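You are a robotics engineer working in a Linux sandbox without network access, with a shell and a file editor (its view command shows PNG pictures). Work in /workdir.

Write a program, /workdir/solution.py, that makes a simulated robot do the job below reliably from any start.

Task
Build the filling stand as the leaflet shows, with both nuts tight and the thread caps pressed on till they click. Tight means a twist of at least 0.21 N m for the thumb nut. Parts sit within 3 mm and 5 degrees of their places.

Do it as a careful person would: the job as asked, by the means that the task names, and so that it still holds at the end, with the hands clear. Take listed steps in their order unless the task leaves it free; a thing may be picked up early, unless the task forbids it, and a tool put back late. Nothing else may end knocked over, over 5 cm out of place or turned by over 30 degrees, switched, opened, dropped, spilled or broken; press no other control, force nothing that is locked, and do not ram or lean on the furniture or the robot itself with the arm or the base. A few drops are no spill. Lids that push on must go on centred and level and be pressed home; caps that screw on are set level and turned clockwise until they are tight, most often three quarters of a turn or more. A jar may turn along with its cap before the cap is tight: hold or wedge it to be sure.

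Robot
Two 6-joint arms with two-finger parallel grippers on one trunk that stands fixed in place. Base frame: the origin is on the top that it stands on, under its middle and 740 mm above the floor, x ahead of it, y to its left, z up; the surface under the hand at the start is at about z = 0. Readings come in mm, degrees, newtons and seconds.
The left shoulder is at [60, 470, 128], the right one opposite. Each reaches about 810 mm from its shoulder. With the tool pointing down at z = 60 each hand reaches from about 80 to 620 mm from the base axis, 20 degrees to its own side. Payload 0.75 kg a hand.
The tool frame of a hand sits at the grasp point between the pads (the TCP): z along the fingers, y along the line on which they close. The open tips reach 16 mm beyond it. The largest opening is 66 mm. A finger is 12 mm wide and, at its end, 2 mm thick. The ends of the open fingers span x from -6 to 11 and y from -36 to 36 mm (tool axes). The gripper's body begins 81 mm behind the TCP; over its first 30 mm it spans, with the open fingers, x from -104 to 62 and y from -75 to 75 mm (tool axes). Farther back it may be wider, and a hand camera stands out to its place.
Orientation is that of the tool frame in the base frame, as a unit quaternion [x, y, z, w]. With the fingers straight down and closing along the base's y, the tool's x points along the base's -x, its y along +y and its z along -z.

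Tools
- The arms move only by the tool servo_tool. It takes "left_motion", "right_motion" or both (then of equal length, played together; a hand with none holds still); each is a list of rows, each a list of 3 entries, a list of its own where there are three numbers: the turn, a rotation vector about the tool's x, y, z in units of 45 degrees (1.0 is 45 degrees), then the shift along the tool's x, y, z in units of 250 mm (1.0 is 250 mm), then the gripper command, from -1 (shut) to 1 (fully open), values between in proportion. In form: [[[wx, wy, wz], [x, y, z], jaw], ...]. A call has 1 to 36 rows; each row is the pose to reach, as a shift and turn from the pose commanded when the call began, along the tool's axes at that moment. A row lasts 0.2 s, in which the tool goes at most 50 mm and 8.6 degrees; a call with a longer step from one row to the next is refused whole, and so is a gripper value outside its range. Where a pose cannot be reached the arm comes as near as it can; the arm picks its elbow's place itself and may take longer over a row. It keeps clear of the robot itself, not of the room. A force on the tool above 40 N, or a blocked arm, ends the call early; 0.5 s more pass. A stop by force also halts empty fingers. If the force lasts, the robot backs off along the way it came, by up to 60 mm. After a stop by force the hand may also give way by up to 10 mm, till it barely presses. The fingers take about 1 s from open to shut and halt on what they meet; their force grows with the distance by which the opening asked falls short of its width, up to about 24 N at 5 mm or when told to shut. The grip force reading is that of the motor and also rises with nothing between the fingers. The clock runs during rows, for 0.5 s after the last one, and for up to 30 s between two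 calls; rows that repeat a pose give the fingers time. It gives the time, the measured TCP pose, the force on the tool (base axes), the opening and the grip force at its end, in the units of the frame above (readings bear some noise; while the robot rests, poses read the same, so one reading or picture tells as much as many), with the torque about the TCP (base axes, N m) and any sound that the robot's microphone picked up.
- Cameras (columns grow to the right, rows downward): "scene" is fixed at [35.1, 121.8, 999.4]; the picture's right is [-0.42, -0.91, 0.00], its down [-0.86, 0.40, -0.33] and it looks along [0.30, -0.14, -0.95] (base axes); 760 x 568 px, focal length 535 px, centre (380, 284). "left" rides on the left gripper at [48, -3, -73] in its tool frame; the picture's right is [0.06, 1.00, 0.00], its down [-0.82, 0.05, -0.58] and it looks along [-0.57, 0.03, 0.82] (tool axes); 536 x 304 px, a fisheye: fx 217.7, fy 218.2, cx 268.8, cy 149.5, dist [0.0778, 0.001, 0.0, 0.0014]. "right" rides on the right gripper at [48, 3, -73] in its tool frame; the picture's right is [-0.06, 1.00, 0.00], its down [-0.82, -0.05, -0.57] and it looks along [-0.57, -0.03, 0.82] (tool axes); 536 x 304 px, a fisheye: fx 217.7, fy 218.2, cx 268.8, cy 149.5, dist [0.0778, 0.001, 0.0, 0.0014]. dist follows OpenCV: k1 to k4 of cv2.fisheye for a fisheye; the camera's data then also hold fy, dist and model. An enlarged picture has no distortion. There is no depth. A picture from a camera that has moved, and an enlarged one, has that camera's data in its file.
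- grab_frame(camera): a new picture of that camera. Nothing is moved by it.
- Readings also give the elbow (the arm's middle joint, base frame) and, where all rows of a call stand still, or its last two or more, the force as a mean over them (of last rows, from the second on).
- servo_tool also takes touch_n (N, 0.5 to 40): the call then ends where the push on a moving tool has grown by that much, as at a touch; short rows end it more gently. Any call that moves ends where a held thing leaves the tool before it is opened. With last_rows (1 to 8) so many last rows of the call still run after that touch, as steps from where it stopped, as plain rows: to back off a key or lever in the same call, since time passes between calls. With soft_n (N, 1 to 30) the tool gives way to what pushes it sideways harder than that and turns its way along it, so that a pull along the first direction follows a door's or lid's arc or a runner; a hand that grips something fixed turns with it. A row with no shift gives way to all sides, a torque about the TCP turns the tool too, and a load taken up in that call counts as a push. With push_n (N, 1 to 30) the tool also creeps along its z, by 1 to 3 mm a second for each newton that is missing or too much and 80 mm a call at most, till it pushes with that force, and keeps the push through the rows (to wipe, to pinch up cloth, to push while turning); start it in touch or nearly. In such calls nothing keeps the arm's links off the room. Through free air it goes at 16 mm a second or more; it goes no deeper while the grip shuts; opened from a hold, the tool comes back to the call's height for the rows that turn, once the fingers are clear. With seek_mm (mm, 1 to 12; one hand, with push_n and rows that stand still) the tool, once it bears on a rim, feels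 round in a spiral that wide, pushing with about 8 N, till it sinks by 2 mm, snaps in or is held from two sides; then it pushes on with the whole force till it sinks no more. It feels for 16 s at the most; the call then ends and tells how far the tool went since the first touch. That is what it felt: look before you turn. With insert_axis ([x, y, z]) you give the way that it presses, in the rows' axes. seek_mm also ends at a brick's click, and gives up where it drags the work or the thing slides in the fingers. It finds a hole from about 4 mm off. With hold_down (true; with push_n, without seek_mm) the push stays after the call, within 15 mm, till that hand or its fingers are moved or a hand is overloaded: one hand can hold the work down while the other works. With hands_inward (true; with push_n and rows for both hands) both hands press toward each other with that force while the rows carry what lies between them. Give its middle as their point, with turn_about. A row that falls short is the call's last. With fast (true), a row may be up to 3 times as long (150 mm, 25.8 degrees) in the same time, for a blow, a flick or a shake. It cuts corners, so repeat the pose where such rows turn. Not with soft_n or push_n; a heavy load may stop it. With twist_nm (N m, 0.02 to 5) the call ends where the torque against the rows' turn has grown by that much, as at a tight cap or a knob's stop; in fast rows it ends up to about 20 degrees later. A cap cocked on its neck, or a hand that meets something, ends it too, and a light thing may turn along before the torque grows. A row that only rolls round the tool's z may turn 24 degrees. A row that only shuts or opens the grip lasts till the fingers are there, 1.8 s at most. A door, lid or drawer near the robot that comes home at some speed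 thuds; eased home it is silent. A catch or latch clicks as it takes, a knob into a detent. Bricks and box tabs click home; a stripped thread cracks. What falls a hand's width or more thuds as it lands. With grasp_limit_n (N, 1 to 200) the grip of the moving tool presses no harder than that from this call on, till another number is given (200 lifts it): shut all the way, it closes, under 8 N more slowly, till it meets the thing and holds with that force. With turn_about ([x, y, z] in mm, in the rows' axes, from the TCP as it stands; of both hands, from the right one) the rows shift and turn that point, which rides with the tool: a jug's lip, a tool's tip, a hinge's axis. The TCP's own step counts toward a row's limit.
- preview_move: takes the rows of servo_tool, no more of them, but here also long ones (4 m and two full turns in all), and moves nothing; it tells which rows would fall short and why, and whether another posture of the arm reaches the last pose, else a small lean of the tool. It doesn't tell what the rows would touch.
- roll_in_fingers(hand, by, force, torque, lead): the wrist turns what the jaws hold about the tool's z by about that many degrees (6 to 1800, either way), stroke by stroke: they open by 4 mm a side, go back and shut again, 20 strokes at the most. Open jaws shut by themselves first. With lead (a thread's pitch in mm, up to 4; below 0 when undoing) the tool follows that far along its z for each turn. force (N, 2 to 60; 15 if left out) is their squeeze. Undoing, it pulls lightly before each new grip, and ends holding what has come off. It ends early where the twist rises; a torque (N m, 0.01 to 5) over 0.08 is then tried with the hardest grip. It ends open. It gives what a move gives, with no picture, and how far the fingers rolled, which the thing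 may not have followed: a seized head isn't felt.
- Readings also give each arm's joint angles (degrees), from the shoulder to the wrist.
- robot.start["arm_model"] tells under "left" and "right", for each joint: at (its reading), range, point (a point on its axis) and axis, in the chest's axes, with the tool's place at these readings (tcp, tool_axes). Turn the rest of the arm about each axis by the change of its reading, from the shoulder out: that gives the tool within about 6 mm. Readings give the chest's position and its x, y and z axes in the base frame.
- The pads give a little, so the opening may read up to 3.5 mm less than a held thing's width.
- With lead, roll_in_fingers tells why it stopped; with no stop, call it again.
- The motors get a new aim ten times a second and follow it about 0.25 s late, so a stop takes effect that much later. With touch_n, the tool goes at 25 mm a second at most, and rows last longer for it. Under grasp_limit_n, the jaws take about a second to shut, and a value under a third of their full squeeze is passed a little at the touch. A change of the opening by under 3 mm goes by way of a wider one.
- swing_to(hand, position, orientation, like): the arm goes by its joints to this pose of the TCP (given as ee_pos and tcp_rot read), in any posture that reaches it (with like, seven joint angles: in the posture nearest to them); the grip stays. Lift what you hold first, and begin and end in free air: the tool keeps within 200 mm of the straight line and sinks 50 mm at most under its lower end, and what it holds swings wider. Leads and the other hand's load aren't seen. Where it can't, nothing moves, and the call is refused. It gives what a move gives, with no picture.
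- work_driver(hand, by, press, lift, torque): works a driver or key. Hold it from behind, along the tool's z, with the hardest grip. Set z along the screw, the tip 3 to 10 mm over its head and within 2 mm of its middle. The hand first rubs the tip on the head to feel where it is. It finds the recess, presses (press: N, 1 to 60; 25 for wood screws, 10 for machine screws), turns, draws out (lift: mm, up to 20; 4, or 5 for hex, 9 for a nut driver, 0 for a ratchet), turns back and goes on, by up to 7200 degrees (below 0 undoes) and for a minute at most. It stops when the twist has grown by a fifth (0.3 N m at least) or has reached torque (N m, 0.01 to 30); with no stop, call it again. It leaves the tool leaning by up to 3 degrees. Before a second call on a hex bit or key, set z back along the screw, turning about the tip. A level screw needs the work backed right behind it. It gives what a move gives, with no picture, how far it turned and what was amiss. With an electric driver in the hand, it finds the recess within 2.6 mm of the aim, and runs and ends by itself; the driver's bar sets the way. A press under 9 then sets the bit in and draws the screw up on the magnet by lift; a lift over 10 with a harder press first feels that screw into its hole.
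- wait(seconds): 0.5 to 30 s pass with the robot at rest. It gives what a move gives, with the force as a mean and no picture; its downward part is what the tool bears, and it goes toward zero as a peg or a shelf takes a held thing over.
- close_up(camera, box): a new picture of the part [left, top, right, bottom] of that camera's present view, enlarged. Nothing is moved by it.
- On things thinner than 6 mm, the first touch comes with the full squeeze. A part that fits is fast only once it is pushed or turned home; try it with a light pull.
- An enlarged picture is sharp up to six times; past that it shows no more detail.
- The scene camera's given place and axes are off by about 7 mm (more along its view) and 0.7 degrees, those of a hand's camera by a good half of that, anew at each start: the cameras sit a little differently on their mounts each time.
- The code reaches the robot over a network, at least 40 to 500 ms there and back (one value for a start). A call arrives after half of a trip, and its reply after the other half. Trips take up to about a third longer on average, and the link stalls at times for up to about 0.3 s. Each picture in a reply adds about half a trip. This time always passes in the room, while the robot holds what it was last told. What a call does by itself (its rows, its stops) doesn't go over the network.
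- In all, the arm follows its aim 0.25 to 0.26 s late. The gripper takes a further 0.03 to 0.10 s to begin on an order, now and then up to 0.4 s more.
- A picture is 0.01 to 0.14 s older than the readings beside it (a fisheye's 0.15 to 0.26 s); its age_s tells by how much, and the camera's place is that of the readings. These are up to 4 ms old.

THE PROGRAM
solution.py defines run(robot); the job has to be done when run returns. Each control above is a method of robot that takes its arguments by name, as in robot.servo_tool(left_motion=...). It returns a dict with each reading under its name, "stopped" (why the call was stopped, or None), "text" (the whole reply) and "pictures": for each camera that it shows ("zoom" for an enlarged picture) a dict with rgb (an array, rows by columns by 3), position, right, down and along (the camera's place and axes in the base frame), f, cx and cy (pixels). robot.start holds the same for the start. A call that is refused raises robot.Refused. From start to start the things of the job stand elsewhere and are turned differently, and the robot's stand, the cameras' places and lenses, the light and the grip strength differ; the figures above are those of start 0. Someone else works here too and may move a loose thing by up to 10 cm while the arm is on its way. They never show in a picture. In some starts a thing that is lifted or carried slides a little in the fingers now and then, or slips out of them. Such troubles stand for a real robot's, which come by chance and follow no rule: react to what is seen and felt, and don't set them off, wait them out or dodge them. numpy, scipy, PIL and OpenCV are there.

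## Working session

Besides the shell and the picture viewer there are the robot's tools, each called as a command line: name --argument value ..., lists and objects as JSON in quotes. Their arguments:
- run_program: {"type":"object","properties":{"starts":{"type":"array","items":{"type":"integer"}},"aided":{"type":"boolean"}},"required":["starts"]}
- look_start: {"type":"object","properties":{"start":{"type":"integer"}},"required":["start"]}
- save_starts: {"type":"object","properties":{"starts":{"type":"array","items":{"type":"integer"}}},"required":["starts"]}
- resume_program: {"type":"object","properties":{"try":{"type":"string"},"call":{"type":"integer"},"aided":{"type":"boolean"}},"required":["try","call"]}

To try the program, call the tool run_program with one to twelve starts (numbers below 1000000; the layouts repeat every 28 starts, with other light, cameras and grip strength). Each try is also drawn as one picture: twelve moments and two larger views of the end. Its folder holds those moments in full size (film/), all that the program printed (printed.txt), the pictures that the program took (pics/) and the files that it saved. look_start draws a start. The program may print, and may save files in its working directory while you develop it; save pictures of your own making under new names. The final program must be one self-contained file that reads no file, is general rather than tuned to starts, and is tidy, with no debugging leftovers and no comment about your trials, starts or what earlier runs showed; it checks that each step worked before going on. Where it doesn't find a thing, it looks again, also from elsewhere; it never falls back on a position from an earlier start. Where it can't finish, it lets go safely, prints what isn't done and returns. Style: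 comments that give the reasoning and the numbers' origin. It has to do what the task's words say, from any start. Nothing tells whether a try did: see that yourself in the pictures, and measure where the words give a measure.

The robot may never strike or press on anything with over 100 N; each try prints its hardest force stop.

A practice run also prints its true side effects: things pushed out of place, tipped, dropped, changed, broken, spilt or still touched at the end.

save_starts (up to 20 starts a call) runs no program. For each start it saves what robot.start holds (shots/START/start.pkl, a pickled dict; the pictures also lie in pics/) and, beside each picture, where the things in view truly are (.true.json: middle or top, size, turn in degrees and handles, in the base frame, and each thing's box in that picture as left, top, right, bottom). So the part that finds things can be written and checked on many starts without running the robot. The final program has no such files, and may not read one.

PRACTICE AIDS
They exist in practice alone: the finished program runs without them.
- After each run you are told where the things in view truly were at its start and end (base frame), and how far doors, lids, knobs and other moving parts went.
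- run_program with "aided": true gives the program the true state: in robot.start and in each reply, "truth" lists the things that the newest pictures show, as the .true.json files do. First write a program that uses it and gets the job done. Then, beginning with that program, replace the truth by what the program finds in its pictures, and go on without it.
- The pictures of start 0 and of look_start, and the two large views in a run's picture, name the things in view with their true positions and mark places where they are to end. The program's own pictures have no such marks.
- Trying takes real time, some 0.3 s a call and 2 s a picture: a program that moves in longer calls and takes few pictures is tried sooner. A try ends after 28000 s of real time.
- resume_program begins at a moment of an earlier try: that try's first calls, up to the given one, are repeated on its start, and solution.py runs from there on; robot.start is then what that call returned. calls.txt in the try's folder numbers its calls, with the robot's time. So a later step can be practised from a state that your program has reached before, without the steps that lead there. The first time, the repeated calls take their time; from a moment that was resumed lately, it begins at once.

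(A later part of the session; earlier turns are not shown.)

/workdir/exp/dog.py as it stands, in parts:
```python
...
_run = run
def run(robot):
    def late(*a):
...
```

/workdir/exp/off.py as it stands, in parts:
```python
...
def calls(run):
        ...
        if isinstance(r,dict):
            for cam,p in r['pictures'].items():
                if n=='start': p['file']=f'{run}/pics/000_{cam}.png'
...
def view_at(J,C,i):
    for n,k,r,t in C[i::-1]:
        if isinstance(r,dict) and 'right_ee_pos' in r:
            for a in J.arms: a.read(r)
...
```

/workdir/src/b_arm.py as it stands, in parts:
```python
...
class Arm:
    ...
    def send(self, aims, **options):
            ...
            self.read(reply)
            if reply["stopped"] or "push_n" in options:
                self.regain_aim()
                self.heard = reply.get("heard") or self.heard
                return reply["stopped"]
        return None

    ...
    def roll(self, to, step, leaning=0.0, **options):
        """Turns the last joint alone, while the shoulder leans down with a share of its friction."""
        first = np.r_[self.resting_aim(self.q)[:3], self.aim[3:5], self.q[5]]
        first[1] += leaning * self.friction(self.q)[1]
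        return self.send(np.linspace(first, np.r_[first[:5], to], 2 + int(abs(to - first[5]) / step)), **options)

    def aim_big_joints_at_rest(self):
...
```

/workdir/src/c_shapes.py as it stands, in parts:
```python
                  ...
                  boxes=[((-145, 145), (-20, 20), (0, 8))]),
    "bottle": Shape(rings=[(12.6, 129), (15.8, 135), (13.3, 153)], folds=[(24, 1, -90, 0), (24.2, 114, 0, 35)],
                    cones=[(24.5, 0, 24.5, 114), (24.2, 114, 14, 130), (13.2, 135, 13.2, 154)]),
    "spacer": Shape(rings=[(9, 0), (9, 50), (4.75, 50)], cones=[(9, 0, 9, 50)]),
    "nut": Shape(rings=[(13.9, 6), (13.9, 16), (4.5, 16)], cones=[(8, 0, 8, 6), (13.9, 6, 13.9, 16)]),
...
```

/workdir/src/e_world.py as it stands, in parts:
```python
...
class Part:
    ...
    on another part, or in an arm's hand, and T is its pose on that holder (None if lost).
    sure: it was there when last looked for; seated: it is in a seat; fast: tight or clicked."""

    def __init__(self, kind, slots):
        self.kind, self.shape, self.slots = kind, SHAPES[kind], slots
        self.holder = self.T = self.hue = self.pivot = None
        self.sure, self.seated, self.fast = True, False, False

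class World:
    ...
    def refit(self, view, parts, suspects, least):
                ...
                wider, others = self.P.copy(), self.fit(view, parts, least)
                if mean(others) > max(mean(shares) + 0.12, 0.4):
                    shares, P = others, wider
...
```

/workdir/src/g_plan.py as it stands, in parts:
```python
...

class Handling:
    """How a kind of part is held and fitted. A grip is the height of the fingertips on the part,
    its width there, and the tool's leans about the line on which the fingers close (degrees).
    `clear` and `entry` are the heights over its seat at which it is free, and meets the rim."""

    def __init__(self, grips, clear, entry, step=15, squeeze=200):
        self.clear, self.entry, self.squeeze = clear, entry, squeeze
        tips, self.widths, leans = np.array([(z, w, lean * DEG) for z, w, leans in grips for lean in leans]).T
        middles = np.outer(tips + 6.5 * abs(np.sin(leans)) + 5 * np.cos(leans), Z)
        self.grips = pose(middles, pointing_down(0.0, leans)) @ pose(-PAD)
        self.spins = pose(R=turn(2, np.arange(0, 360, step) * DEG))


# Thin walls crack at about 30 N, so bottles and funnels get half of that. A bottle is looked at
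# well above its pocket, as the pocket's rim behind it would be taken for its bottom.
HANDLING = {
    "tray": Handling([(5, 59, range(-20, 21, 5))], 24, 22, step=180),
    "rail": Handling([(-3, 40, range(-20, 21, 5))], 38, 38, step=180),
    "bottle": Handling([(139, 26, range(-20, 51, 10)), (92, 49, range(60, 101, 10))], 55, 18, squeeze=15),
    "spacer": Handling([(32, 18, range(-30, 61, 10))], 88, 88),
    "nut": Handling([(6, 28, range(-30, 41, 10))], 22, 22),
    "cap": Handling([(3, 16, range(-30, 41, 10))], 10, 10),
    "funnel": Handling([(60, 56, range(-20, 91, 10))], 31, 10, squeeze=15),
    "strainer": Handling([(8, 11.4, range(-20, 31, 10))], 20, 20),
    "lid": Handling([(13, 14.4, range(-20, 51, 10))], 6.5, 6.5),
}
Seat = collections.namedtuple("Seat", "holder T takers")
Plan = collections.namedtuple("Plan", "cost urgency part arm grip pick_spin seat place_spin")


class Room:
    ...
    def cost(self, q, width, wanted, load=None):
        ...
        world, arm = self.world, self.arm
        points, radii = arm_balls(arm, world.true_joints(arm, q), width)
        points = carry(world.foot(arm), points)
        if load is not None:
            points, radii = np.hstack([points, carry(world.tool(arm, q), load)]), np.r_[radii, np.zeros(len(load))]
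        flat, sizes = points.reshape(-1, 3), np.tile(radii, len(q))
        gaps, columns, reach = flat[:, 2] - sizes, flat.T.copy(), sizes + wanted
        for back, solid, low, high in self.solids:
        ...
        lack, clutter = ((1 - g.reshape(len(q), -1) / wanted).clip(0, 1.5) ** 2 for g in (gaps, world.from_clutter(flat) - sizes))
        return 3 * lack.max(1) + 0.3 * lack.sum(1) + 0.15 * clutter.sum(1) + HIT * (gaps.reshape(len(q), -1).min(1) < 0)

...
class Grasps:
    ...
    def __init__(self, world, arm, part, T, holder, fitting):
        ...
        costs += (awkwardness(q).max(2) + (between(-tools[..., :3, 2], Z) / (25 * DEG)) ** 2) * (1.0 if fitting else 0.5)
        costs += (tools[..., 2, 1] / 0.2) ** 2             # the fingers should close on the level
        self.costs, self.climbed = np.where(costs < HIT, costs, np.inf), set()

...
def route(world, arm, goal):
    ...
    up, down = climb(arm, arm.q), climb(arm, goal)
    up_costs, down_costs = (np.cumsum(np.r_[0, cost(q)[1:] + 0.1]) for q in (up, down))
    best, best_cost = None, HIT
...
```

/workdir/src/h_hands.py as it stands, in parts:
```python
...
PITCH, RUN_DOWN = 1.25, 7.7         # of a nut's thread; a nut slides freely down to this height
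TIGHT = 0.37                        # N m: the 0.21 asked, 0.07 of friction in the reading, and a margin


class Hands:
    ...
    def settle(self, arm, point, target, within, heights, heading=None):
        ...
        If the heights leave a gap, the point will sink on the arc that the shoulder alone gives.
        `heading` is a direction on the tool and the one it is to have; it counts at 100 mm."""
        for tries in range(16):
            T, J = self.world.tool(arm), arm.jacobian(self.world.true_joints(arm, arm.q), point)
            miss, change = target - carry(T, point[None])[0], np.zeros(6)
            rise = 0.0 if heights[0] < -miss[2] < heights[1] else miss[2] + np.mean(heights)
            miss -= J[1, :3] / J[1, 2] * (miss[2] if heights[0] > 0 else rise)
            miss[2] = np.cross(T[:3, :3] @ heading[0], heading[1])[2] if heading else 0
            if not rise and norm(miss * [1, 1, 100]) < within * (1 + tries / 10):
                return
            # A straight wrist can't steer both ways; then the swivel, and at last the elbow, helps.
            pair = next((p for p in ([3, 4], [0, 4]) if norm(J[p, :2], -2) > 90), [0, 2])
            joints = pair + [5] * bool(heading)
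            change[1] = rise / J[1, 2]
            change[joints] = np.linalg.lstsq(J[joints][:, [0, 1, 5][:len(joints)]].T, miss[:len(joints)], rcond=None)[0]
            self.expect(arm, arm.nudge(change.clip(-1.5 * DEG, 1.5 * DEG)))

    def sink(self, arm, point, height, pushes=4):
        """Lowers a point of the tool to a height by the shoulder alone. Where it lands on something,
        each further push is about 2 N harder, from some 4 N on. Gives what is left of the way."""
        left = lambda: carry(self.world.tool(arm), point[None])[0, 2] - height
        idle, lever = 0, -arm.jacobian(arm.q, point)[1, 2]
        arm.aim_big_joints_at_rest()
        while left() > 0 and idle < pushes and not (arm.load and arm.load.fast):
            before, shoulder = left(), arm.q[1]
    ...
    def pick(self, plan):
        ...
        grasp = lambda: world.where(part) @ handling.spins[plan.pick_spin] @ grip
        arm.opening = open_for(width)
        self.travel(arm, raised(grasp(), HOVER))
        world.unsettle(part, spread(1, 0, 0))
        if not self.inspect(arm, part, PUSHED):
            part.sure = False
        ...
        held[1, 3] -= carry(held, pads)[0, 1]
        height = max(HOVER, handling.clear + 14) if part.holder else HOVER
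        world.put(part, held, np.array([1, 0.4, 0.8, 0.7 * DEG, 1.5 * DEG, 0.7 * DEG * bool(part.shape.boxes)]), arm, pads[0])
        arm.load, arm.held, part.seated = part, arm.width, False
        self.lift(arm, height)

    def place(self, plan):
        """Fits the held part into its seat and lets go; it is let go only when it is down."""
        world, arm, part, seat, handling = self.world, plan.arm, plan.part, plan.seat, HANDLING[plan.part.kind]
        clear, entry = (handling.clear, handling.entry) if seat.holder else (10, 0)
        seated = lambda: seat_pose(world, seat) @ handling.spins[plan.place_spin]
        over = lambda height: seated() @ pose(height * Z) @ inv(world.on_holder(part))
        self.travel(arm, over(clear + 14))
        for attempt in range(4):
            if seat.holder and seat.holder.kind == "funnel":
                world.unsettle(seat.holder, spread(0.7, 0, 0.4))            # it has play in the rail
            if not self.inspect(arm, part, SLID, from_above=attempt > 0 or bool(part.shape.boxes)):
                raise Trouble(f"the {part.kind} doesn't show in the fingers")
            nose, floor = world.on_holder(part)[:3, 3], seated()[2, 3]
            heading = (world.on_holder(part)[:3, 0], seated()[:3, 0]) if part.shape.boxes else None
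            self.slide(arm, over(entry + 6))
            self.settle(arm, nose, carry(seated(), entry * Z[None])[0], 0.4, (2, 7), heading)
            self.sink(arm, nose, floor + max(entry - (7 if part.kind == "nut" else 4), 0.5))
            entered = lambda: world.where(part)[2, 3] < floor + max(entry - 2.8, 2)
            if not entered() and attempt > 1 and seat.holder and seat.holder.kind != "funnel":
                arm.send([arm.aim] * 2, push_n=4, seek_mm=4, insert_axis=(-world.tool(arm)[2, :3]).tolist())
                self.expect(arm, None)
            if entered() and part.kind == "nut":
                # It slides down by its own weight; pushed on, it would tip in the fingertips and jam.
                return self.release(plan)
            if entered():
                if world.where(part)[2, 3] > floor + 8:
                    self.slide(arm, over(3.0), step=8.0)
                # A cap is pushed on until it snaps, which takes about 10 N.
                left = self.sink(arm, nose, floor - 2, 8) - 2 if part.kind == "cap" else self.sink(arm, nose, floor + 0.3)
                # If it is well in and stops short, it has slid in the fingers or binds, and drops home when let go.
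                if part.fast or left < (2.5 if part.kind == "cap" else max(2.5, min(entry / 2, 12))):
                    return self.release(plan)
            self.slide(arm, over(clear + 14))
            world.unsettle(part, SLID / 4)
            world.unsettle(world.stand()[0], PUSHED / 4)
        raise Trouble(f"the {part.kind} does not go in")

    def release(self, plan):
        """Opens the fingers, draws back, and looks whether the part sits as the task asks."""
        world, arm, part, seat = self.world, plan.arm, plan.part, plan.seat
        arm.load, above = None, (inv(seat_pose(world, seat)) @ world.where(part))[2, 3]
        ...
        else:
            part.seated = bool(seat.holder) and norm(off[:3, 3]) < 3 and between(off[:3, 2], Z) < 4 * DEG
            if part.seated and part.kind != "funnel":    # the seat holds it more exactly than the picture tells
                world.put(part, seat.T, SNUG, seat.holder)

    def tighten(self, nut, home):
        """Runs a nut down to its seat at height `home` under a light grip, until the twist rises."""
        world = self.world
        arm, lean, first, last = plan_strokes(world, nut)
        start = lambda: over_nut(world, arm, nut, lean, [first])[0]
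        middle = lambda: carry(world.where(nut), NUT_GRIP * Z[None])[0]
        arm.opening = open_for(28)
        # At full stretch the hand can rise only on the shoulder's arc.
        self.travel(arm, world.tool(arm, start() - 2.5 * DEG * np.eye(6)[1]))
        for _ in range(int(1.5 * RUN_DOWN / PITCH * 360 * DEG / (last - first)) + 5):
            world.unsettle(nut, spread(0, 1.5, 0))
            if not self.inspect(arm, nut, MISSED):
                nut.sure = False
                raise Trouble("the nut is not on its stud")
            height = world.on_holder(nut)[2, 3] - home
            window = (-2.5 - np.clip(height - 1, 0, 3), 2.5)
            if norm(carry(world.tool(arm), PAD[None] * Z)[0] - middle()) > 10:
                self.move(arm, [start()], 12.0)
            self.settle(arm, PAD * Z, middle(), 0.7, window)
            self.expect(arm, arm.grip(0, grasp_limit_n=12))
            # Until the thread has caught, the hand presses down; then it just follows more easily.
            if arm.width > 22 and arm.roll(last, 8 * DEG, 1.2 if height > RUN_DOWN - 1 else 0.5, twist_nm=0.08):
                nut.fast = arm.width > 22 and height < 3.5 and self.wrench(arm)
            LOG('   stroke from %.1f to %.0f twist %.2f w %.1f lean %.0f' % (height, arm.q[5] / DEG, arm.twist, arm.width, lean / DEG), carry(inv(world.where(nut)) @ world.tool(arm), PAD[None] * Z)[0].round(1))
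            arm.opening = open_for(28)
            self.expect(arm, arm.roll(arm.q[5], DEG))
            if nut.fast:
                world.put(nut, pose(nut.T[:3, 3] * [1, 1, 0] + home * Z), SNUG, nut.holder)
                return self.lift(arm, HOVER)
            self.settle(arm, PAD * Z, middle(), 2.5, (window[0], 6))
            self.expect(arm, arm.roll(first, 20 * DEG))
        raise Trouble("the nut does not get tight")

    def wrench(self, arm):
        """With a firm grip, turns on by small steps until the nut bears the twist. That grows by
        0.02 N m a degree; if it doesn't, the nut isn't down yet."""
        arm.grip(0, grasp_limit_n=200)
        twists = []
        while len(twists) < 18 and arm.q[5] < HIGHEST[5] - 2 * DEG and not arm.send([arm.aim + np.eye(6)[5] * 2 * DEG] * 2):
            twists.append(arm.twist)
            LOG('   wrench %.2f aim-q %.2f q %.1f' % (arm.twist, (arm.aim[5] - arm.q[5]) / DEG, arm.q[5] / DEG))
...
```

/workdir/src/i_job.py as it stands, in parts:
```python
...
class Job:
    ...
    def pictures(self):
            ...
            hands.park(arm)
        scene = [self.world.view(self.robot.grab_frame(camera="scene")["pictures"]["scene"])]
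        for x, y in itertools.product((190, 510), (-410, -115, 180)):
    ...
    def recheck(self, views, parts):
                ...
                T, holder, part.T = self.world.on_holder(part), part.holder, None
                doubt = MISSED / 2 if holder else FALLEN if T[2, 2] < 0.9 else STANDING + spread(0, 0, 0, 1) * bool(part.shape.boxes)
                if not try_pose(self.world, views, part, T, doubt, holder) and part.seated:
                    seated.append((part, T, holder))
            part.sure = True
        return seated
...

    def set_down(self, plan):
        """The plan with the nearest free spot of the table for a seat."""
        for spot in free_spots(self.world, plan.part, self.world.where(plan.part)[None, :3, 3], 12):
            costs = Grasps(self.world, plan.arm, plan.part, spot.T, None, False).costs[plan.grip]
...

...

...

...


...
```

```bash
cd /workdir; export OMP_NUM_THREADS=1; cat > tmp/t38.py <<'E'
exec(open('/workdir/exp/off.py').read())
run,side,a,b=sys.argv[1],sys.argv[2],int(sys.argv[3]),int(sys.argv[4])
C=calls(run); arm=Arm(Fake(C[0][2]),side); T=None
for i,(n,k,r,t) in enumerate(C[1:b],1):
    if not isinstance(r,dict) or 'time' not in r: continue
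    if n=='swing_to' and k['hand']==side: T=pose(k['position'],Rotation.from_quat(k['orientation']).as_matrix())
    elif side+'_motion' in k:
        rows=k[side+'_motion']; Ts=np.array([T@from_twist(np.r_[np.array(x[1])*250,np.array(x[0])*45*DEG]) for x in rows]); T=Ts[-1]; q0=arm.q; arm.read(r)
        if i>=a: print(i,len(rows),'q',(arm.q/DEG).round(1),'aims-q0',*((arm.solve(Ts[-2:])-q0)/DEG).round(1),'moved',((arm.q-q0)/DEG).round(1))
E
python3 tmp/t38.py runs/014_start6 left 1047 1056;  python3 tmp/t38.py runs/014_start6 left 1069 1076
```

```text
1047 23 q [-32.4  52.8  38.9   3.2  70.   -2. ] aims-q0 [-50.2  80.7 -60.2   2.1 -42.8  -9.9] [-50.   79.3 -59.7   1.9 -42.6  -9.7] moved [-49.7  81.6 -59.8   1.8 -42.4  -9.7]
1049 9 q [-32.3  52.1  46.6   3.1  61.8  -2. ] aims-q0 [-0.3 -1.6  7.9  0.2 -8.3 -0.1] [-0.2 -1.8  7.4  0.1 -8.1 -0.1] moved [ 0.1 -0.7  7.7 -0.1 -8.2  0. ]
1050 2 q [-31.9  52.7  46.7   1.6  62.1  -1.8] aims-q0 [-0.   0.6 -0.6 -1.7  0.8 -0.1] [-0.  -0.9 -0.6 -1.   0.3 -0.1] moved [ 0.4  0.6  0.1 -1.5  0.3  0.2]
1051 2 q [-31.6  52.7  46.5   0.5  62.4  -1.9] aims-q0 [-0.  -1.5 -0.6 -1.6  0.3 -0.3] [-0.  -1.5 -0.6 -1.  -0.1 -0.3] moved [ 0.3  0.1 -0.2 -1.1  0.3 -0.1]
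1052 2 q [-31.3  52.8  45.9  -0.6  62.4  -1.9] aims-q0 [-0.  -1.5 -0.6 -1.6 -0.3 -0.2] [-0.  -1.5 -0.6 -1.  -0.3 -0.2] moved [ 0.3  0.1 -0.6 -1.1  0.   0. ]
1053 2 q [-30.9  53.5  44.6  -1.7  63.6  -1.9] aims-q0 [-0.   0.1 -0.6 -1.5  0.8 -0.2] [-0.  -1.2 -0.6 -0.9  0.4 -0.2] moved [ 0.3  0.7 -1.3 -1.2  1.2 -0. ]
1054 2 q [-30.6  53.9  43.6  -2.9  64.5  -2. ] aims-q0 [-0.  -0.  -0.6 -1.5  0.9 -0.2] [-0.  -1.3 -0.6 -0.9  0.4 -0.2] moved [ 0.3  0.4 -1.  -1.2  0.9 -0.1]
1055 2 q [-30.4  54.3  42.9  -3.8  65.3  -2. ] aims-q0 [-0.   0.2 -0.6 -1.3  1.1 -0.1] [-0.  -1.1 -0.6 -0.8  0.6 -0.1] moved [ 0.2  0.4 -0.7 -0.9  0.8 -0. ]
1070 10 q [-79.   34.2  78.5 -11.1  56.8  25.8] aims-q0 [ -4.2  -5.3   7.7   8.9 -11.6  -3.7] [ -3.9  -4.1   7.2   8.7 -11.4  -3.4] moved [ -3.5  -2.5   7.7   8.7 -11.6  -3.2]
1071 2 q [-78.6  34.2  78.5 -12.6  56.8  26. ] aims-q0 [-0.  -1.3 -0.6 -2.1  0.3 -0.2] [-0.  -1.3 -0.6 -1.3  0.1 -0.2] moved [ 0.4 -0.   0.  -1.5  0.   0.2]
1072 2 q [-78.2  34.2  78.5 -13.4  56.8  25.9] aims-q0 [-0.  -1.3 -0.6 -1.4  0.5 -0.4] [-0.  -1.3 -0.6 -0.9  0.1 -0.4] moved [ 0.4  0.  -0.  -0.8 -0.  -0.1]
1073 2 q [-77.9  34.2  78.5 -14.4  57.   25.6] aims-q0 [-0.  -1.3 -0.6 -1.7  1.  -0.3] [-0.  -1.3 -0.6 -1.1  0.3 -0.3] moved [ 0.3  0.  -0.  -1.   0.2 -0.3]
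1074 2 q [-77.7  34.2  78.5 -15.3  57.3  25.8] aims-q0 [-0.  -1.3 -0.6 -1.3  0.9 -0. ] [-0.  -1.3 -0.6 -0.8  0.2 -0. ] moved [ 0.2  0.  -0.  -0.9  0.3  0.2]
1075 2 q [-77.6  34.1  78.5 -15.5  57.6  25.7] aims-q0 [-0.  -1.3 -0.6 -0.7  0.5 -0.2] [-0.  -1.3 -0.6 -0.4 -0.  -0.2] moved [ 0.1 -0.   0.  -0.2  0.3 -0.1]
```

```bash
cd /workdir; cp -r src tmp/src_014; cat > tmp/e1.py <<'E'
exec(open('/workdir/tmp/ed.py').read())
# --- arm
sub('B','''            if reply["stopped"] or "push_n" in options:
                self.regain_aim()
                self.heard = reply.get("heard") or self.heard
                return reply["stopped"]
''','''            stopped = reply["stopped"] or ("it fell short" if "out of reach" in reply["text"] else None)
            if stopped or "push_n" in options:
                self.regain_aim()
                self.heard = reply.get("heard") or self.heard
                return stopped
''')
sub('B','''        """Turns the last joint alone, while the shoulder leans down with a share of its friction."""''',
'''        """Turns the last joint alone, while the shoulder leans down with a share of its friction.
        Two more rows let it come to rest, as a picture is older than the readings beside it."""''')
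sub('B','''        return self.send(np.linspace(first, np.r_[first[:5], to], 2 + int(abs(to - first[5]) / step)), **options)
''','''        rows = np.linspace(first, np.r_[first[:5], to], 2 + int(abs(to - first[5]) / step))
        return self.send([*rows, rows[-1], rows[-1]], **options)
''')
# --- shapes
sub('C','''    "bottle": Shape(rings=[(12.6, 129), (15.8, 135), (13.3, 153)], folds=[(24, 1, -90, 0), (24.2, 114, 0, 35)],
                    cones=[(24.5, 0, 24.5, 114), (24.2, 114, 14, 130), (13.2, 135, 13.2, 154)]),''',
'''    "bottle": Shape(rings=[(12.6, 128.5), (15.8, 134.5), (13.3, 152.5)], folds=[(24, 1, -90, 0), (23.7, 113, 0, 35)],
                    cones=[(24, 0, 24, 113), (23.7, 113, 14, 129), (13.2, 134.5, 13.2, 154)]),''')
# --- world
sub('E','''    sure: it was there when last looked for; seated: it is in a seat; fast: tight or clicked."""''',
'''    sure: it was there when last looked for; seated: it is in a seat; fast: tight or clicked;
    origin: where it was taken off the table; tried: the tool's poses in earlier goes at it."""''')
sub('E','''        self.holder = self.T = self.hue = self.pivot = None
        self.sure, self.seated, self.fast = True, False, False''','''        self.holder = self.T = self.hue = self.pivot = self.origin = None
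        self.sure, self.seated, self.fast, self.tried = True, False, False, []''')
sub('E','''                if mean(others) > max(mean(shares) + 0.12, 0.4):''','''                # What shows through a clear part is easily taken for it.
                if mean(others) > max(mean(shares) + (0.2 if part.shape.clear else 0.12), 0.4):''')
# --- plan
cut('G','class Handling:','Seat = collections','''class Handling:
    """How a kind of part is held and fitted. A grip is the height of the fingertips on the part,
    its width there, and the tool's leans about the line on which the fingers close (degrees);
    the first grip is preferred. `clear` and `entry` are the heights over its seat at which the
    part is free, and at which the fit gets close; its narrow `foot` reaches below that."""

    def __init__(self, grips, clear, entry, foot=0, step=15, squeeze=200):
        self.clear, self.entry, self.foot, self.squeeze = clear, entry, foot, squeeze
        tips, self.widths, leans = np.array([(z, w, lean * DEG) for z, w, leans in grips for lean in leans]).T
        middles = np.outer(tips + 6.5 * abs(np.sin(leans)) + 5 * np.cos(leans), Z)
        self.grips = pose(middles, pointing_down(0.0, leans)) @ pose(-PAD)
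        self.spins = pose(R=turn(2, np.arange(0, 360, step) * DEG))
        self.dislike = 3.0 * (tips != tips[0])


# Thin walls crack at about 30 N, so bottles and funnels get half of that. A bottle is looked at
# well above its pocket, as the pocket's rim behind it would be taken for its bottom.
HANDLING = {
    "tray": Handling([(5, 59, range(-20, 21, 5))], 24, 22, step=180),
    "rail": Handling([(-3, 40, range(-20, 21, 5)), (1.5, 40, range(-20, 21, 5))], 38, 38, step=180),
    "bottle": Handling([(139, 26, range(-20, 51, 10)), (92, 49, range(60, 101, 10))], 55, 13.5, foot=4.5, squeeze=15),
    "spacer": Handling([(32, 18, range(-30, 61, 10))], 88, 88),
    "nut": Handling([(6, 28, range(-30, 41, 10))], 22, 22),
    "cap": Handling([(3, 16, range(-30, 41, 10))], 10, 10),
    "funnel": Handling([(60, 56, range(-20, 91, 10))], 31, 10, squeeze=15),
    "strainer": Handling([(8, 11.4, range(-20, 31, 10))], 20, 20),
    "lid": Handling([(13.5, 14.4, range(-20, 51, 10))], 6.5, 6.5),
}
''')
sub('G','''        points, radii = arm_balls(arm, world.true_joints(arm, q), width)
        points = carry(world.foot(arm), points)
''','''        points, radii = arm_balls(arm, world.true_joints(arm, q), width)
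        # The robot keeps the hand some 15 mm off its own upper arm, and would stop short.
        upper = inv(pose(arm.shoulder, turn(2, q[:, 0]) @ turn(1, q[:, 1])))
        folded = (UPPER_ARM_SOLID.distance(carry(upper, points[:, :-6])) - radii[:-6]).min(1) < 25
        points = carry(world.foot(arm), points)
''')
sub('G','''HIT * (gaps.reshape(len(q), -1).min(1) < 0)''','''HIT * (folded | (gaps.reshape(len(q), -1).min(1) < 0))''')
sub('G','''        costs += (tools[..., 2, 1] / 0.2) ** 2             # the fingers should close on the level
''','''        costs += (tools[..., 2, 1] / 0.2) ** 2 + handling.dislike[:, None]      # the fingers should close on the level
        for earlier in part.tried:                         # what has failed once is better tried another way
            change = inv(earlier) @ tools
            costs += 4 * np.exp(-(norm(change[..., :3, 3], axis=-1) / 30) ** 2 - 4 * (3 - np.trace(change[..., :3, :3], axis1=2, axis2=3)))
''')
sub('G','''    up_costs, down_costs = (np.cumsum(np.r_[0, cost(q)[1:] + 0.1]) for q in (up, down))''',
'''    # Straight up is the way out even where it grazes something.
    up_costs, down_costs = (np.cumsum(np.r_[0, np.minimum(cost(q)[1:], HIT / 10) + 0.1]) for q in (up, down))''')
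# --- hands
cut('H','''        `heading` is a direction on the tool''','    def sink(','''        `heading` is a direction on the tool and the one it is to have; it counts at 100 mm."""
        for tries in range(16):
            T, J = self.world.tool(arm), arm.jacobian(self.world.true_joints(arm, arm.q), point)
            miss, change = target - carry(T, point[None])[0], np.zeros(6)
            # If it takes long, the fingertips may be resting on something, so the heights creep up.
            low, high = np.add(heights, 0.3 * max(tries - 4, 0))
            rise = 0.0 if low < -miss[2] < high else miss[2] + (low + high) / 2
            miss -= J[1, :3] / J[1, 2] * (miss[2] if heights[0] > 0 else rise)
            miss[2] = np.cross(T[:3, :3] @ heading[0], heading[1])[2] if heading else 0
            off = norm(miss * [1, 1, 100])
            if not rise and off < within * (1 + tries / 10):
                return
            # A straight wrist can't steer both ways; then the swivel, and at last the elbow, helps.
            pair = next((p for p in ([3, 4], [0, 4]) if norm(J[p, :2], -2) > 90), [0, 2])
            joints = pair + [5] * bool(heading)
            change[joints] = np.linalg.lstsq(J[joints][:, [0, 1, 5][:len(joints)]].T, miss[:len(joints)], rcond=None)[0]
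            change = change.clip(-1.5 * DEG, 1.5 * DEG)
            change[1] = np.clip(bool(rise) * (rise - change @ J[:, 2]) / J[1, 2], -1.5 * DEG, 1.5 * DEG)
            self.expect(arm, arm.nudge(change))
        if off > within + 4 or abs(rise) > 8:
            raise Trouble(f"the {arm.side} hand does not get to where it should")

''')
sub('H','''        arm.opening = open_for(width)
        self.travel(arm, raised(grasp(), HOVER))
''','''        arm.opening = open_for(width)
        part.tried.append(grasp())
        self.travel(arm, raised(grasp(), HOVER))
''')
sub('H','''        height = max(HOVER, handling.clear + 14) if part.holder else HOVER
''','''        height = max(HOVER, handling.clear + 14) if part.holder else HOVER
        part.origin = part.origin if part.holder else world.where(part)
''')
cut('H','    def place(self, plan):','    def release(','''    def place(self, plan):
        """Fits the held part into its seat and lets go; it is let go only when it is down."""
        world, arm, part, seat, handling = self.world, plan.arm, plan.part, plan.seat, HANDLING[plan.part.kind]
        clear, entry, foot = (handling.clear, handling.entry, handling.foot) if seat.holder else (31, 0, 0)
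        seated = lambda: seat_pose(world, seat) @ handling.spins[plan.place_spin]
        over = lambda height: raised(seated(), height) @ inv(world.on_holder(part))
        height = lambda: world.where(part)[2, 3] - seated()[2, 3]
        part.tried.append(over(0))
        self.travel(arm, over(clear + 14))
        for attempt in range(4):
            if seat.holder and seat.holder.kind == "funnel":
                world.unsettle(seat.holder, spread(0.7, 0, 0.4))            # it has play in the rail
            if not self.inspect(arm, part, SLID, from_above=attempt > 0 or bool(part.shape.boxes)) and seat.holder:
                raise Trouble(f"the {part.kind} doesn't show in the fingers")
            nose, floor = world.on_holder(part)[:3, 3], seated()[2, 3]
            heading = (world.on_holder(part)[:3, 0], seated()[:3, 0]) if part.shape.boxes else None
            self.slide(arm, over(entry + foot + 6))
            self.settle(arm, nose, raised(seated(), entry)[:3, 3], 0.4 if seat.holder else 1.5, (foot + 2, foot + 7), heading)
            self.sink(arm, nose, floor + max(entry - (7 if part.kind == "nut" else 4), 0.5))
            entered = lambda: height() < max(entry - 2.8, 2) or not seat.holder
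            if not entered() and attempt > 1 and seat.holder.kind != "funnel":
                arm.send([arm.aim] * 2, push_n=4, seek_mm=4, insert_axis=(-world.tool(arm)[2, :3]).tolist())
                self.expect(arm, None)
            # A nut slides down by its own weight; pushed on, it would tip in the fingertips and jam.
            if entered() and (part.kind == "nut" or not seat.holder):
                return self.release(plan)
            if entered():
                if height() > 12:
                    self.slide(arm, over(3.0), step=8.0)
                # A cap is pushed on until it snaps, which takes about 10 N.
                left = self.sink(arm, nose, floor - 2, 8) - 2 if part.kind == "cap" else self.sink(arm, nose, floor + 0.3)
                # If it is well in and stops short, it has slid in the fingers or binds, and drops home when let go.
                if part.fast or left < (2.5 if part.kind == "cap" else np.clip(0.45 * entry, 2.5, 12)):
                    return self.release(plan)
            self.slide(arm, over(clear + 14))
            world.unsettle(part, SLID / 4)
            world.unsettle(world.stand()[0], PUSHED / 4)
        raise Trouble(f"the {part.kind} does not go in")

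''')
sub('H','''            part.seated = bool(seat.holder) and norm(off[:3, 3]) < 3 and between(off[:3, 2], Z) < 4 * DEG
''','''            # A clear part is placed less exactly by a picture; but if it isn't down, it is 13 mm up.
            near = norm(off[:3, 3]) < (7 if part.shape.clear else 3)
            part.seated = bool(seat.holder) and near and between(off[:3, 2], Z) < 4 * DEG
''')
cut('H','    def tighten(self, nut, home):','','''    def tighten(self, nut, home):
        """Runs a nut down to its seat at height `home`, stroke by stroke. A stop on torque comes so
        late that it would drag the stand round. So the wrist turns swiftly only while the nut is
        surely free, 2.2 mm or more over its seat by the pictures, and feels its way from there."""
        world = self.world
        arm, lean, first, last = plan_strokes(world, nut)
        start = lambda: over_nut(world, arm, nut, lean, [first])[0]
        middle = lambda: carry(world.where(nut), NUT_GRIP * Z[None])[0]
        arm.opening, reckoned, lead = open_for(28), RUN_DOWN, PITCH / (2 * np.pi)
        # At full stretch the hand can rise only on the shoulder's arc.
        self.travel(arm, world.tool(arm, start() - 2.5 * DEG * np.eye(6)[1]))
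        for _ in range(int(1.5 * RUN_DOWN / lead / (last - first)) + 5):
            world.unsettle(nut, spread(0, 1.5, 0))
            if not self.inspect(arm, nut, MISSED):
                nut.sure = False
                raise Trouble("the nut is not on its stud")
            height = world.on_holder(nut)[2, 3] - home
            window = (-2.5 - np.clip(height - 1, 0, 3), 2.5)
            if norm(carry(world.tool(arm), PAD[None] * Z)[0] - middle()) > 10:
                self.move(arm, [start()], 12.0)
            self.settle(arm, PAD * Z, middle(), 0.7, window)
            self.expect(arm, arm.grip(0, grasp_limit_n=200))
            free = min(first + (min(height, reckoned + 0.5) - 2.2) / lead, last)
            if arm.width > 22:
                # Until the thread has caught, the hand presses down; then it just follows more easily.
                stopped = arm.roll(max(free, arm.q[5]), 8 * DEG, 1.2 if height > RUN_DOWN - 1 else 0.5, twist_nm=0.08)
                nut.fast = bool(stopped or free < last) and self.wrench(arm, last) and height < 4
            reckoned = height - (arm.q[5] - first) * lead
            LOG('   stroke from %.1f to %.0f twist %.2f w %.1f lean %.0f' % (height, arm.q[5] / DEG, arm.twist, arm.width, lean / DEG), carry(inv(world.where(nut)) @ world.tool(arm), PAD[None] * Z)[0].round(1))
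            arm.opening = open_for(28)
            self.expect(arm, arm.roll(arm.q[5], DEG))
            if nut.fast:
                world.put(nut, pose(nut.T[:3, 3] * [1, 1, 0] + home * Z), SNUG, nut.holder)
                return self.lift(arm, HOVER)
            self.settle(arm, PAD * Z, middle(), 2.5, (window[0], 6))
            self.expect(arm, arm.roll(first, 20 * DEG))
        raise Trouble("the nut does not get tight")

    def wrench(self, arm, last):
        """Turns on by steps, each of which could not quite bring the twist to TIGHT, until the
        nut bears that twist or the stroke ends. Once the twist rises, the stroke may go 30 degrees farther."""
        twists = [0.1]
        while arm.width > 22 and len(twists) < 45 and arm.q[5] < last + 30 * DEG * (twists[-1] > TIGHT / 2):
            step = np.clip(0.75 * (TIGHT - twists[-1]) / STIFFNESS, 2 * DEG, 14 * DEG)
            if arm.send(arm.aim + np.outer([0.5, 1, 1], step * np.eye(6)[5])):
                break
            twists.append(arm.twist)
            LOG('   wrench %.2f aim-q %.2f q %.1f w %.1f' % (arm.twist, (arm.aim[5] - arm.q[5]) / DEG, arm.q[5] / DEG, arm.width))
            # A weak grip may slip a little below the mark.
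            if np.mean(twists[-2:]) > TIGHT or (len(twists) > 6 and np.mean(twists[-6:]) > TIGHT - 0.06):
                return True
        return False
''')
sub('H','''# N m: the 0.21 asked, 0.07 of friction in the reading, and a margin
''','''# N m: the 0.21 asked, 0.07 of friction in the reading, and a margin
STIFFNESS = 0.018 / DEG             # N m by which the twist grows as the wrist turns against a seated nut
''')
# --- job
sub('I','''                doubt = MISSED / 2 if holder else FALLEN if T[2, 2] < 0.9 else STANDING + spread(0, 0, 0, 1) * bool(part.shape.boxes)
''','''                doubt = MISSED / 2 if holder else FALLEN if T[2, 2] < 0.9 else STANDING + spread(0, 0, 0, 1) * bool(part.shape.boxes)
                if not holder and T[2, 2] >= 0.9 and not part.shape.boxes:
                    T = pose(T[:3, 3] * [1, 1, 0])      # or the errors of one survey after another would add up
''')
cut('I','    def set_down(self, plan):','    def draw_back(','''    def set_down(self, plan):
        """The plan with the part's old place for a seat, or else the nearest free spot of the table."""
        world, part = self.world, plan.part
        spots = [] if part.shape.boxes else free_spots(world, part, world.where(part)[None, :3, 3], 12)
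        if world.vacant(carry(part.origin, part.shape.skin)).all():
            spots.insert(0, Seat(None, part.origin, [part]))
        costs = [Grasps(world, plan.arm, part, spot.T, None, False).costs[plan.grip] for spot in spots]
        merits = [max(cost.min(), 2 * RELAY) for cost in costs]
        if not np.isfinite(merits).any():
            return plan
        return plan._replace(seat=spots[np.argmin(merits)], place_spin=costs[np.argmin(merits)].argmin())

''')
cut('I','    def step(self, kind):','def run(robot)','''    def step(self, kind):
        """Works at a step until it is complete. If the same trouble comes twice running, the model
        may be wrong, so the table is surveyed again; after five times it is given up."""
        troubles = []
        for _ in range(26):
            try:
                if self.advance(kind):
                    return True
            except (Trouble, ValueError, self.robot.Refused) as trouble:
                print(f"{kind}: {trouble}")
                troubles.append(str(trouble))
                self.draw_back()
                if troubles[-5:] == troubles[-1:] * 5:
                    break
                self.base.sure &= troubles[-2:] != troubles[-1:] * 2
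        return False

    def build(self):
        steps = ["tray", "bottle", "spacer", "rail", "nut", "cap", "funnel", "strainer", "lid"]
        for arm in self.arms:
            arm.regain_aim()
        self.draw_back()
        while steps and self.step(steps[0]):
            steps.pop(0)
        for arm in self.arms:
            with contextlib.suppress(Trouble):
                if arm.load:
                    self.hands.place(self.set_down(self.plan))
                self.hands.park(arm)
        print("Not done: " + ", ".join(steps) if steps else "The filling stand is built.")


''')
E
python3 tmp/e1.py; cat > tmp/t39.py <<'E'
# replays a survey from a state: RUN STATE
exec(open('/workdir/exp/off.py').read())
def replay_job(run,state):
    C=calls(run); i0=int(state[:4])
    class R:
        class Refused(Exception): pass
        start=C[0][2]; i=i0
    J=load_job(f'{run}/states/{state}.pkl',R)
    for p in J.world.parts: p.tried=getattr(p,'tried',[]); p.origin=getattr(p,'origin',None)
    return C,J,i0
def survey_views(C,J,i0):
    V=[]; i=i0+1; W=J.world
    while i<len(C):
        n,k,r,t=C[i]
        if isinstance(r,dict):
            if 'right_ee_pos' in r and not r['pictures']:
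                for a in J.arms: a.read(r)
            for p in r['pictures'].values() if n in('close_up','grab_frame') else ():
                arm={'right':J.arms[0],'left':J.arms[1]}.get(k['camera'])
                if arm and k['box']!=[110,0,426,130]: return V,i
                if not arm and V and V[-1].arm: return V,i
                v=W.view(dict(p,rgb=rgb(p)),arm); v.file=p['file']; V.append(v)
        i+=1
    return V,i
_tp=try_pose
def try_pose(world, views, part, T, doubt, holder=None):
    f=world.fit; sh=[]
    world.fit=lambda *a,**k:(sh.append(f(*a,**k)),sh[-1])[1]
    r=_tp(world,views,part,T,doubt,holder); del world.fit
    if part.kind=='bottle': print('  try',r,carry(T,77*Z[None])[0].round(),T[:3,2].round(2),np.array(sh).ravel(),r and carry(world.where(part),77*Z[None])[0].round())
    return r
if __name__=='__main__' and len(sys.argv)>2:
  for run,state in zip(sys.argv[1::2],sys.argv[2::2]):
    C,J,i0=replay_job('runs/'+run,state); V,i=survey_views(C,J,i0); print(run,len(V),[(t['centre'],t['tilt'],t['yaw']) for t in C[i0][2]['truth'] if 'bottle' in t['name']])
    J.pictures=lambda:(V[:7],V[7:]); J.surveys+=1; t=time.time(); J.survey(); print('  t %.0f'%(time.time()-t),[p.kind for p in J.world.parts if p.T is None])
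E
export OMP_NUM_THREADS=1; python3 tmp/t39.py 014_start0 0217_bottle 014_start1 0133_bottle 014_start4 0228_bottle
```

```text
014_start0 20 [([298.0, -112.0, 95.0], 0, -157.0), ([379.0, -160.0, 41.0], 112, 79.0), ([293.0, -43.0, 95.0], 0, -4.0)]
  try False [68.  0. 90.] [0. 0. 1.] [0.27 0.27 0.27 0.22 0.23 0.06] False
  t 19 ['bottle']
014_start1 20 [([406.0, -183.0, 40.0], 112, 36.0), ([338.0, -463.0, 77.0], 0, 125.0), ([434.0, -341.0, 77.0], 0, -85.0)]
  try True [ 425. -336.   77.] [0. 0. 1.] [0.6  0.66 0.74 0.58 0.44 0.61] [ 425. -335.   78.]
  try True [ 327. -459.   77.] [0. 0. 1.] [0.54 0.57 0.66 0.57 0.67 0.48] [ 328. -458.   77.]
  try False [ 0.  0. 88.] [0. 0. 1.] [0.16 0.13 0.34 0.24 0.17 0.03] False
  try False [487. 412.  25.] [0.09 1.   0.  ] [0.23 0.22 0.15] False
  try False [356.  -5.  25.] [-1.  0.  0.] [0.27 0.18 0.45 0.04 0.27 0.19] False
  try True [326. 116.  25.] [1. 0. 0.] [0.46 0.36 0.34 0.24 0.39 0.38] [323. 121.  34.]
  t 22 []
014_start4 20 [([409.0, -148.0, 40.0], 111, 151.0), ([333.0, -38.0, 95.0], 0, 113.0), ([333.0, -109.0, 95.0], 0, -115.0)]
  try False [68.  0. 90.] [-0.    0.01  1.  ] [0.49 0.14 0.11 0.15 0.18 0.16] False
  try True [372. 149.  25.] [1. 0. 0.] [0.49 0.55 0.46 0.44 0.48 0.45] [372. 149.  31.]
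  t 28 []
```

```bash
cd /workdir; export OMP_NUM_THREADS=1; cat > tmp/t40.py <<'E'
a=sys_argv=__import__('sys').argv; a[1:]=[]
exec(open('/workdir/tmp/t39.py').read())
NECK=Shape(rings=[(12.6, 128.5), (15.8, 134.5), (13.3, 152.5)], folds=[(23.7, 113, 0, 35)],cones=[(23.7, 113, 14, 129), (13.2, 134.5, 13.2, 154)])
SH=Shape(folds=[(24, 1, -90, 0)],rings=[(.1,120)],cones=[(23.7, 113, 14, 129), (13.2, 134.5, 13.2, 154)])
_t2=try_pose
def try_pose(world, views, part, T, doubt, holder=None):
    r=_t2(world,views,part,T,doubt,holder)
    if r and part.kind=='bottle':
        T=world.where(part); mask_known(world,views)
        print('     evidence',[edge_evidence(views,s,T[None],1.0,60).round(2) for s in (SHAPES['bottle'],NECK,SH)],looks(views,part.shape,T))
    return r
for run,state in (('014_start1','0133_bottle'),('014_start4','0228_bottle'),('014_start4','0269_bottle')):
    C,J,i0=replay_job('runs/'+run,state); V,i=survey_views(C,J,i0); print(run)
    J.pictures=lambda:(V[:7],V[7:]); J.surveys+=1; J.survey()
s='15'; run='runs/008_start'+s; C,W,V=survey(run,20); restore(W,f'tmp/cal{s}.pkl')
T=find_flat(W,V[:1]+V[7:10],'leaflet',np.add.outer(W.parts[2].T[:2,3]+[70,0],[0,0])+[[-60,60],[-120,120]],24); L=W.add('leaflet'); W.put(L,T,spread(3,1,1,1)); W.fit(V[0],[L]); print(run)
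for kind in LOOSE:
    for i in range(LOOSE[kind][0]): W.add(kind)
    find_loose(W,V[1:],kind)
E
python3 tmp/t40.py
```

```text
014_start1
  try True [ 425. -336.   77.] [0. 0. 1.] [0.6  0.66 0.74 0.58 0.44 0.61] [ 425. -335.   78.]
     evidence [array([0.61]), array([0.38]), array([0.49])] (np.float32(0.9492429), np.float32(6.494267), np.float32(-2.097455))
  try True [ 327. -459.   77.] [0. 0. 1.] [0.54 0.57 0.66 0.57 0.67 0.48] [ 328. -458.   77.]
     evidence [array([0.67]), array([0.48]), array([0.43])] (np.float32(0.95003814), np.float32(5.7594366), np.float32(-2.1894))
  try False [ 0.  0. 88.] [0. 0. 1.] [0.16 0.13 0.34 0.24 0.17 0.03] False
  try False [487. 412.  25.] [0.09 1.   0.  ] [0.23 0.22 0.15] False
  try False [356.  -5.  25.] [-1.  0.  0.] [0.27 0.18 0.45 0.04 0.27 0.19] False
  try True [326. 116.  25.] [1. 0. 0.] [0.46 0.36 0.34 0.24 0.39 0.38] [323. 121.  34.]
     evidence [array([0.33]), array([0.1]), array([-0.])] (np.float32(0.93277436), np.float32(14.072392), np.float32(-1.8456036))
014_start4
  try False [68.  0. 90.] [-0.    0.01  1.  ] [0.49 0.14 0.11 0.15 0.18 0.16] False
  try True [372. 149.  25.] [1. 0. 0.] [0.49 0.55 0.46 0.44 0.48 0.45] [372. 149.  31.]
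     evidence [array([0.41]), array([0.22]), array([0.16])] (nan, np.float64(nan), np.float64(nan))
014_start4
  try False [373.  43.  27.] [-1.   -0.01  0.01] [0.44 0.47 0.29 0.33 0.34 0.2 ] False
  try False [496.  93.  25.] [0. 1. 0.] [0.59 0.25 0.23 0.6  0.21 0.14] False
  try True [347. 151.  25.] [-1.  0.  0.] [0.56 0.41 0.42 0.44 0.5  0.43] [346. 149.  30.]
     evidence [array([0.42]), array([0.09]), array([0.08])] (np.float32(0.6976285), np.float32(7.7327304), np.float32(-1.7052656))
runs/008_start15
  try True [ 128. -173.   77.] [0. 0. 1.] [0.71 0.49 0.52 0.44] [ 128. -172.   78.]
     evidence [array([0.67]), array([0.53]), array([0.5])] (np.float32(0.9338236), np.float32(6.480104), np.float32(-2.005001))
  try True [ 452. -311.   77.] [0. 0. 1.] [0.68 0.78 0.64 0.51 0.47 0.52] [ 452. -311.   77.]
     evidence [array([0.58]), array([0.4]), array([0.48])] (np.float32(0.9145136), np.float32(3.8206584), np.float32(-2.2938788))
  try True [ 256. -297.   25.] [0.09 1.   0.  ] [0.6  0.58 0.45 0.45 0.54 0.44] [ 255. -295.   27.]
     evidence [array([0.73]), array([0.44]), array([0.61])] (np.float32(0.9884479), np.float32(4.6477337), np.float32(-2.031436))
```

```bash
cd /workdir; export OMP_NUM_THREADS=1; cat > tmp/e2.py <<'E'
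exec(open('/workdir/tmp/ed.py').read())
sub('C','''    "spacer": Shape(''','''    "neck": Shape(rings=[(13.3, 152.5)], folds=[(23.7, 113, 0, 35)], cones=[(23.7, 113, 14, 129), (13.2, 134.5, 13.2, 154)]),
    "spacer": Shape(''')
sub('F','''            brightness, chroma, hue = looks(views, shape, T)
''','''            # Any block as wide has the outline of a lying bottle's body, so its neck has to show.
            if shape.clear and len(steps) == 3:
                merit *= edge_evidence(views, SHAPES["neck"], T[None], 1.5, 60)[0] > 0.27
            brightness, chroma, hue = looks(views, shape, T)
''')
s=open('/workdir/tmp/t40.py').read()
s=s.replace("for run,state in ((","""_ee=edge_evidence
def edge_evidence(views,shape,poses,*a):
    r=_ee(views,shape,poses,*a)
    if shape is SHAPES['neck']: print(' %.2f'%r[0],end='')
    return r
for run,state in ((""",1)
open('/workdir/tmp/t40.py','w').write(s)
E
python3 tmp/e2.py; python3 tmp/t40.py | grep -v evidence
```

```text
014_start1
  try True [ 425. -336.   77.] [0. 0. 1.] [0.6  0.66 0.74 0.58 0.44 0.61] [ 425. -335.   78.]
  try True [ 327. -459.   77.] [0. 0. 1.] [0.54 0.57 0.66 0.57 0.67 0.48] [ 328. -458.   77.]
  try False [ 0.  0. 88.] [0. 0. 1.] [0.16 0.13 0.34 0.24 0.17 0.03] False
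 0.24 0.52 0.44  try False [487. 412.  25.] [0.09 1.   0.  ] [0.23 0.22 0.15] False
 0.53 0.35 0.00 0.00 0.33  try False [356.  -5.  25.] [-1.  0.  0.] [0.27 0.18 0.45 0.04 0.27 0.19] False
 0.56 0.10 0.01 0.30  try True [342. 116.  25.] [1. 0. 0.] [0.4  0.38 0.21 0.4  0.41 0.43] [341. 116.  23.]
014_start4
  try False [68.  0. 90.] [-0.    0.01  1.  ] [0.49 0.14 0.11 0.15 0.18 0.16] False
 0.40 0.00 0.38 0.51 0.15 0.51 0.43 0.17 0.36 0.46 0.34  try True [372. 149.  25.] [1. 0. 0.] [0.49 0.55 0.46 0.44 0.48 0.45] [372. 149.  31.]
014_start4
  try False [373.  43.  27.] [-1.   -0.01  0.01] [0.44 0.47 0.29 0.33 0.34 0.2 ] False
 0.37 0.00 0.52 0.32 0.58 0.01 0.29 0.43 0.14 0.12 0.43 0.20 0.40 0.19 -0.13runs/008_start15
  try True [ 128. -173.   77.] [0. 0. 1.] [0.71 0.49 0.52 0.44] [ 128. -172.   78.]
  try True [ 452. -311.   77.] [0. 0. 1.] [0.68 0.78 0.64 0.51 0.47 0.52] [ 452. -311.   77.]
 0.58  try True [ 256. -297.   25.] [0.09 1.   0.  ] [0.6  0.58 0.45 0.45 0.54 0.44] [ 255. -295.   27.]
```

```bash
cd /workdir; export OMP_NUM_THREADS=1; sed -i "s/    if shape is SHAPES\['neck'\]: print(' %.2f'%r\[0\],end='')/    if shape is SHAPES['neck']: print(' %.2f\/%.2f'%(__import__('sys')._getframe(1).f_locals['merit'],r[0]),end='')/" tmp/t40.py; python3 tmp/t40.py | grep -v evidence | sed -E 's/try (True|False) (\[[^]]*\]).*/\1 \2/'
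```

```text
014_start1
  True [ 425. -336.   77.]
  True [ 327. -459.   77.]
  False [ 0.  0. 88.]
 0.82/0.24 0.47/0.52 0.43/0.44  False [487. 412.  25.]
 0.43/0.53 0.43/0.35 0.42/0.00 0.42/0.00 0.40/0.33  False [356.  -5.  25.]
 0.38/0.56 0.38/0.10 0.38/0.01 0.37/0.30  True [342. 116.  25.]
014_start4
  False [68.  0. 90.]
 0.51/0.40 0.50/0.00 0.45/0.38 0.44/0.51 0.41/0.15 0.40/0.51 0.40/0.43 0.39/0.17 0.39/0.36 0.39/0.46 0.38/0.34  True [372. 149.  25.]
014_start4
  False [373.  43.  27.]
 0.56/0.37 0.49/0.00 0.49/0.52 0.48/0.32 0.48/0.58 0.41/0.01 0.41/0.29 0.40/0.43 0.39/0.14 0.38/0.12 0.38/0.43 0.36/0.20 0.36/0.40 0.35/0.19 0.34/-0.13runs/008_start15
  True [ 128. -173.   77.]
  True [ 452. -311.   77.]
 0.74/0.58  True [ 256. -297.   25.]
```

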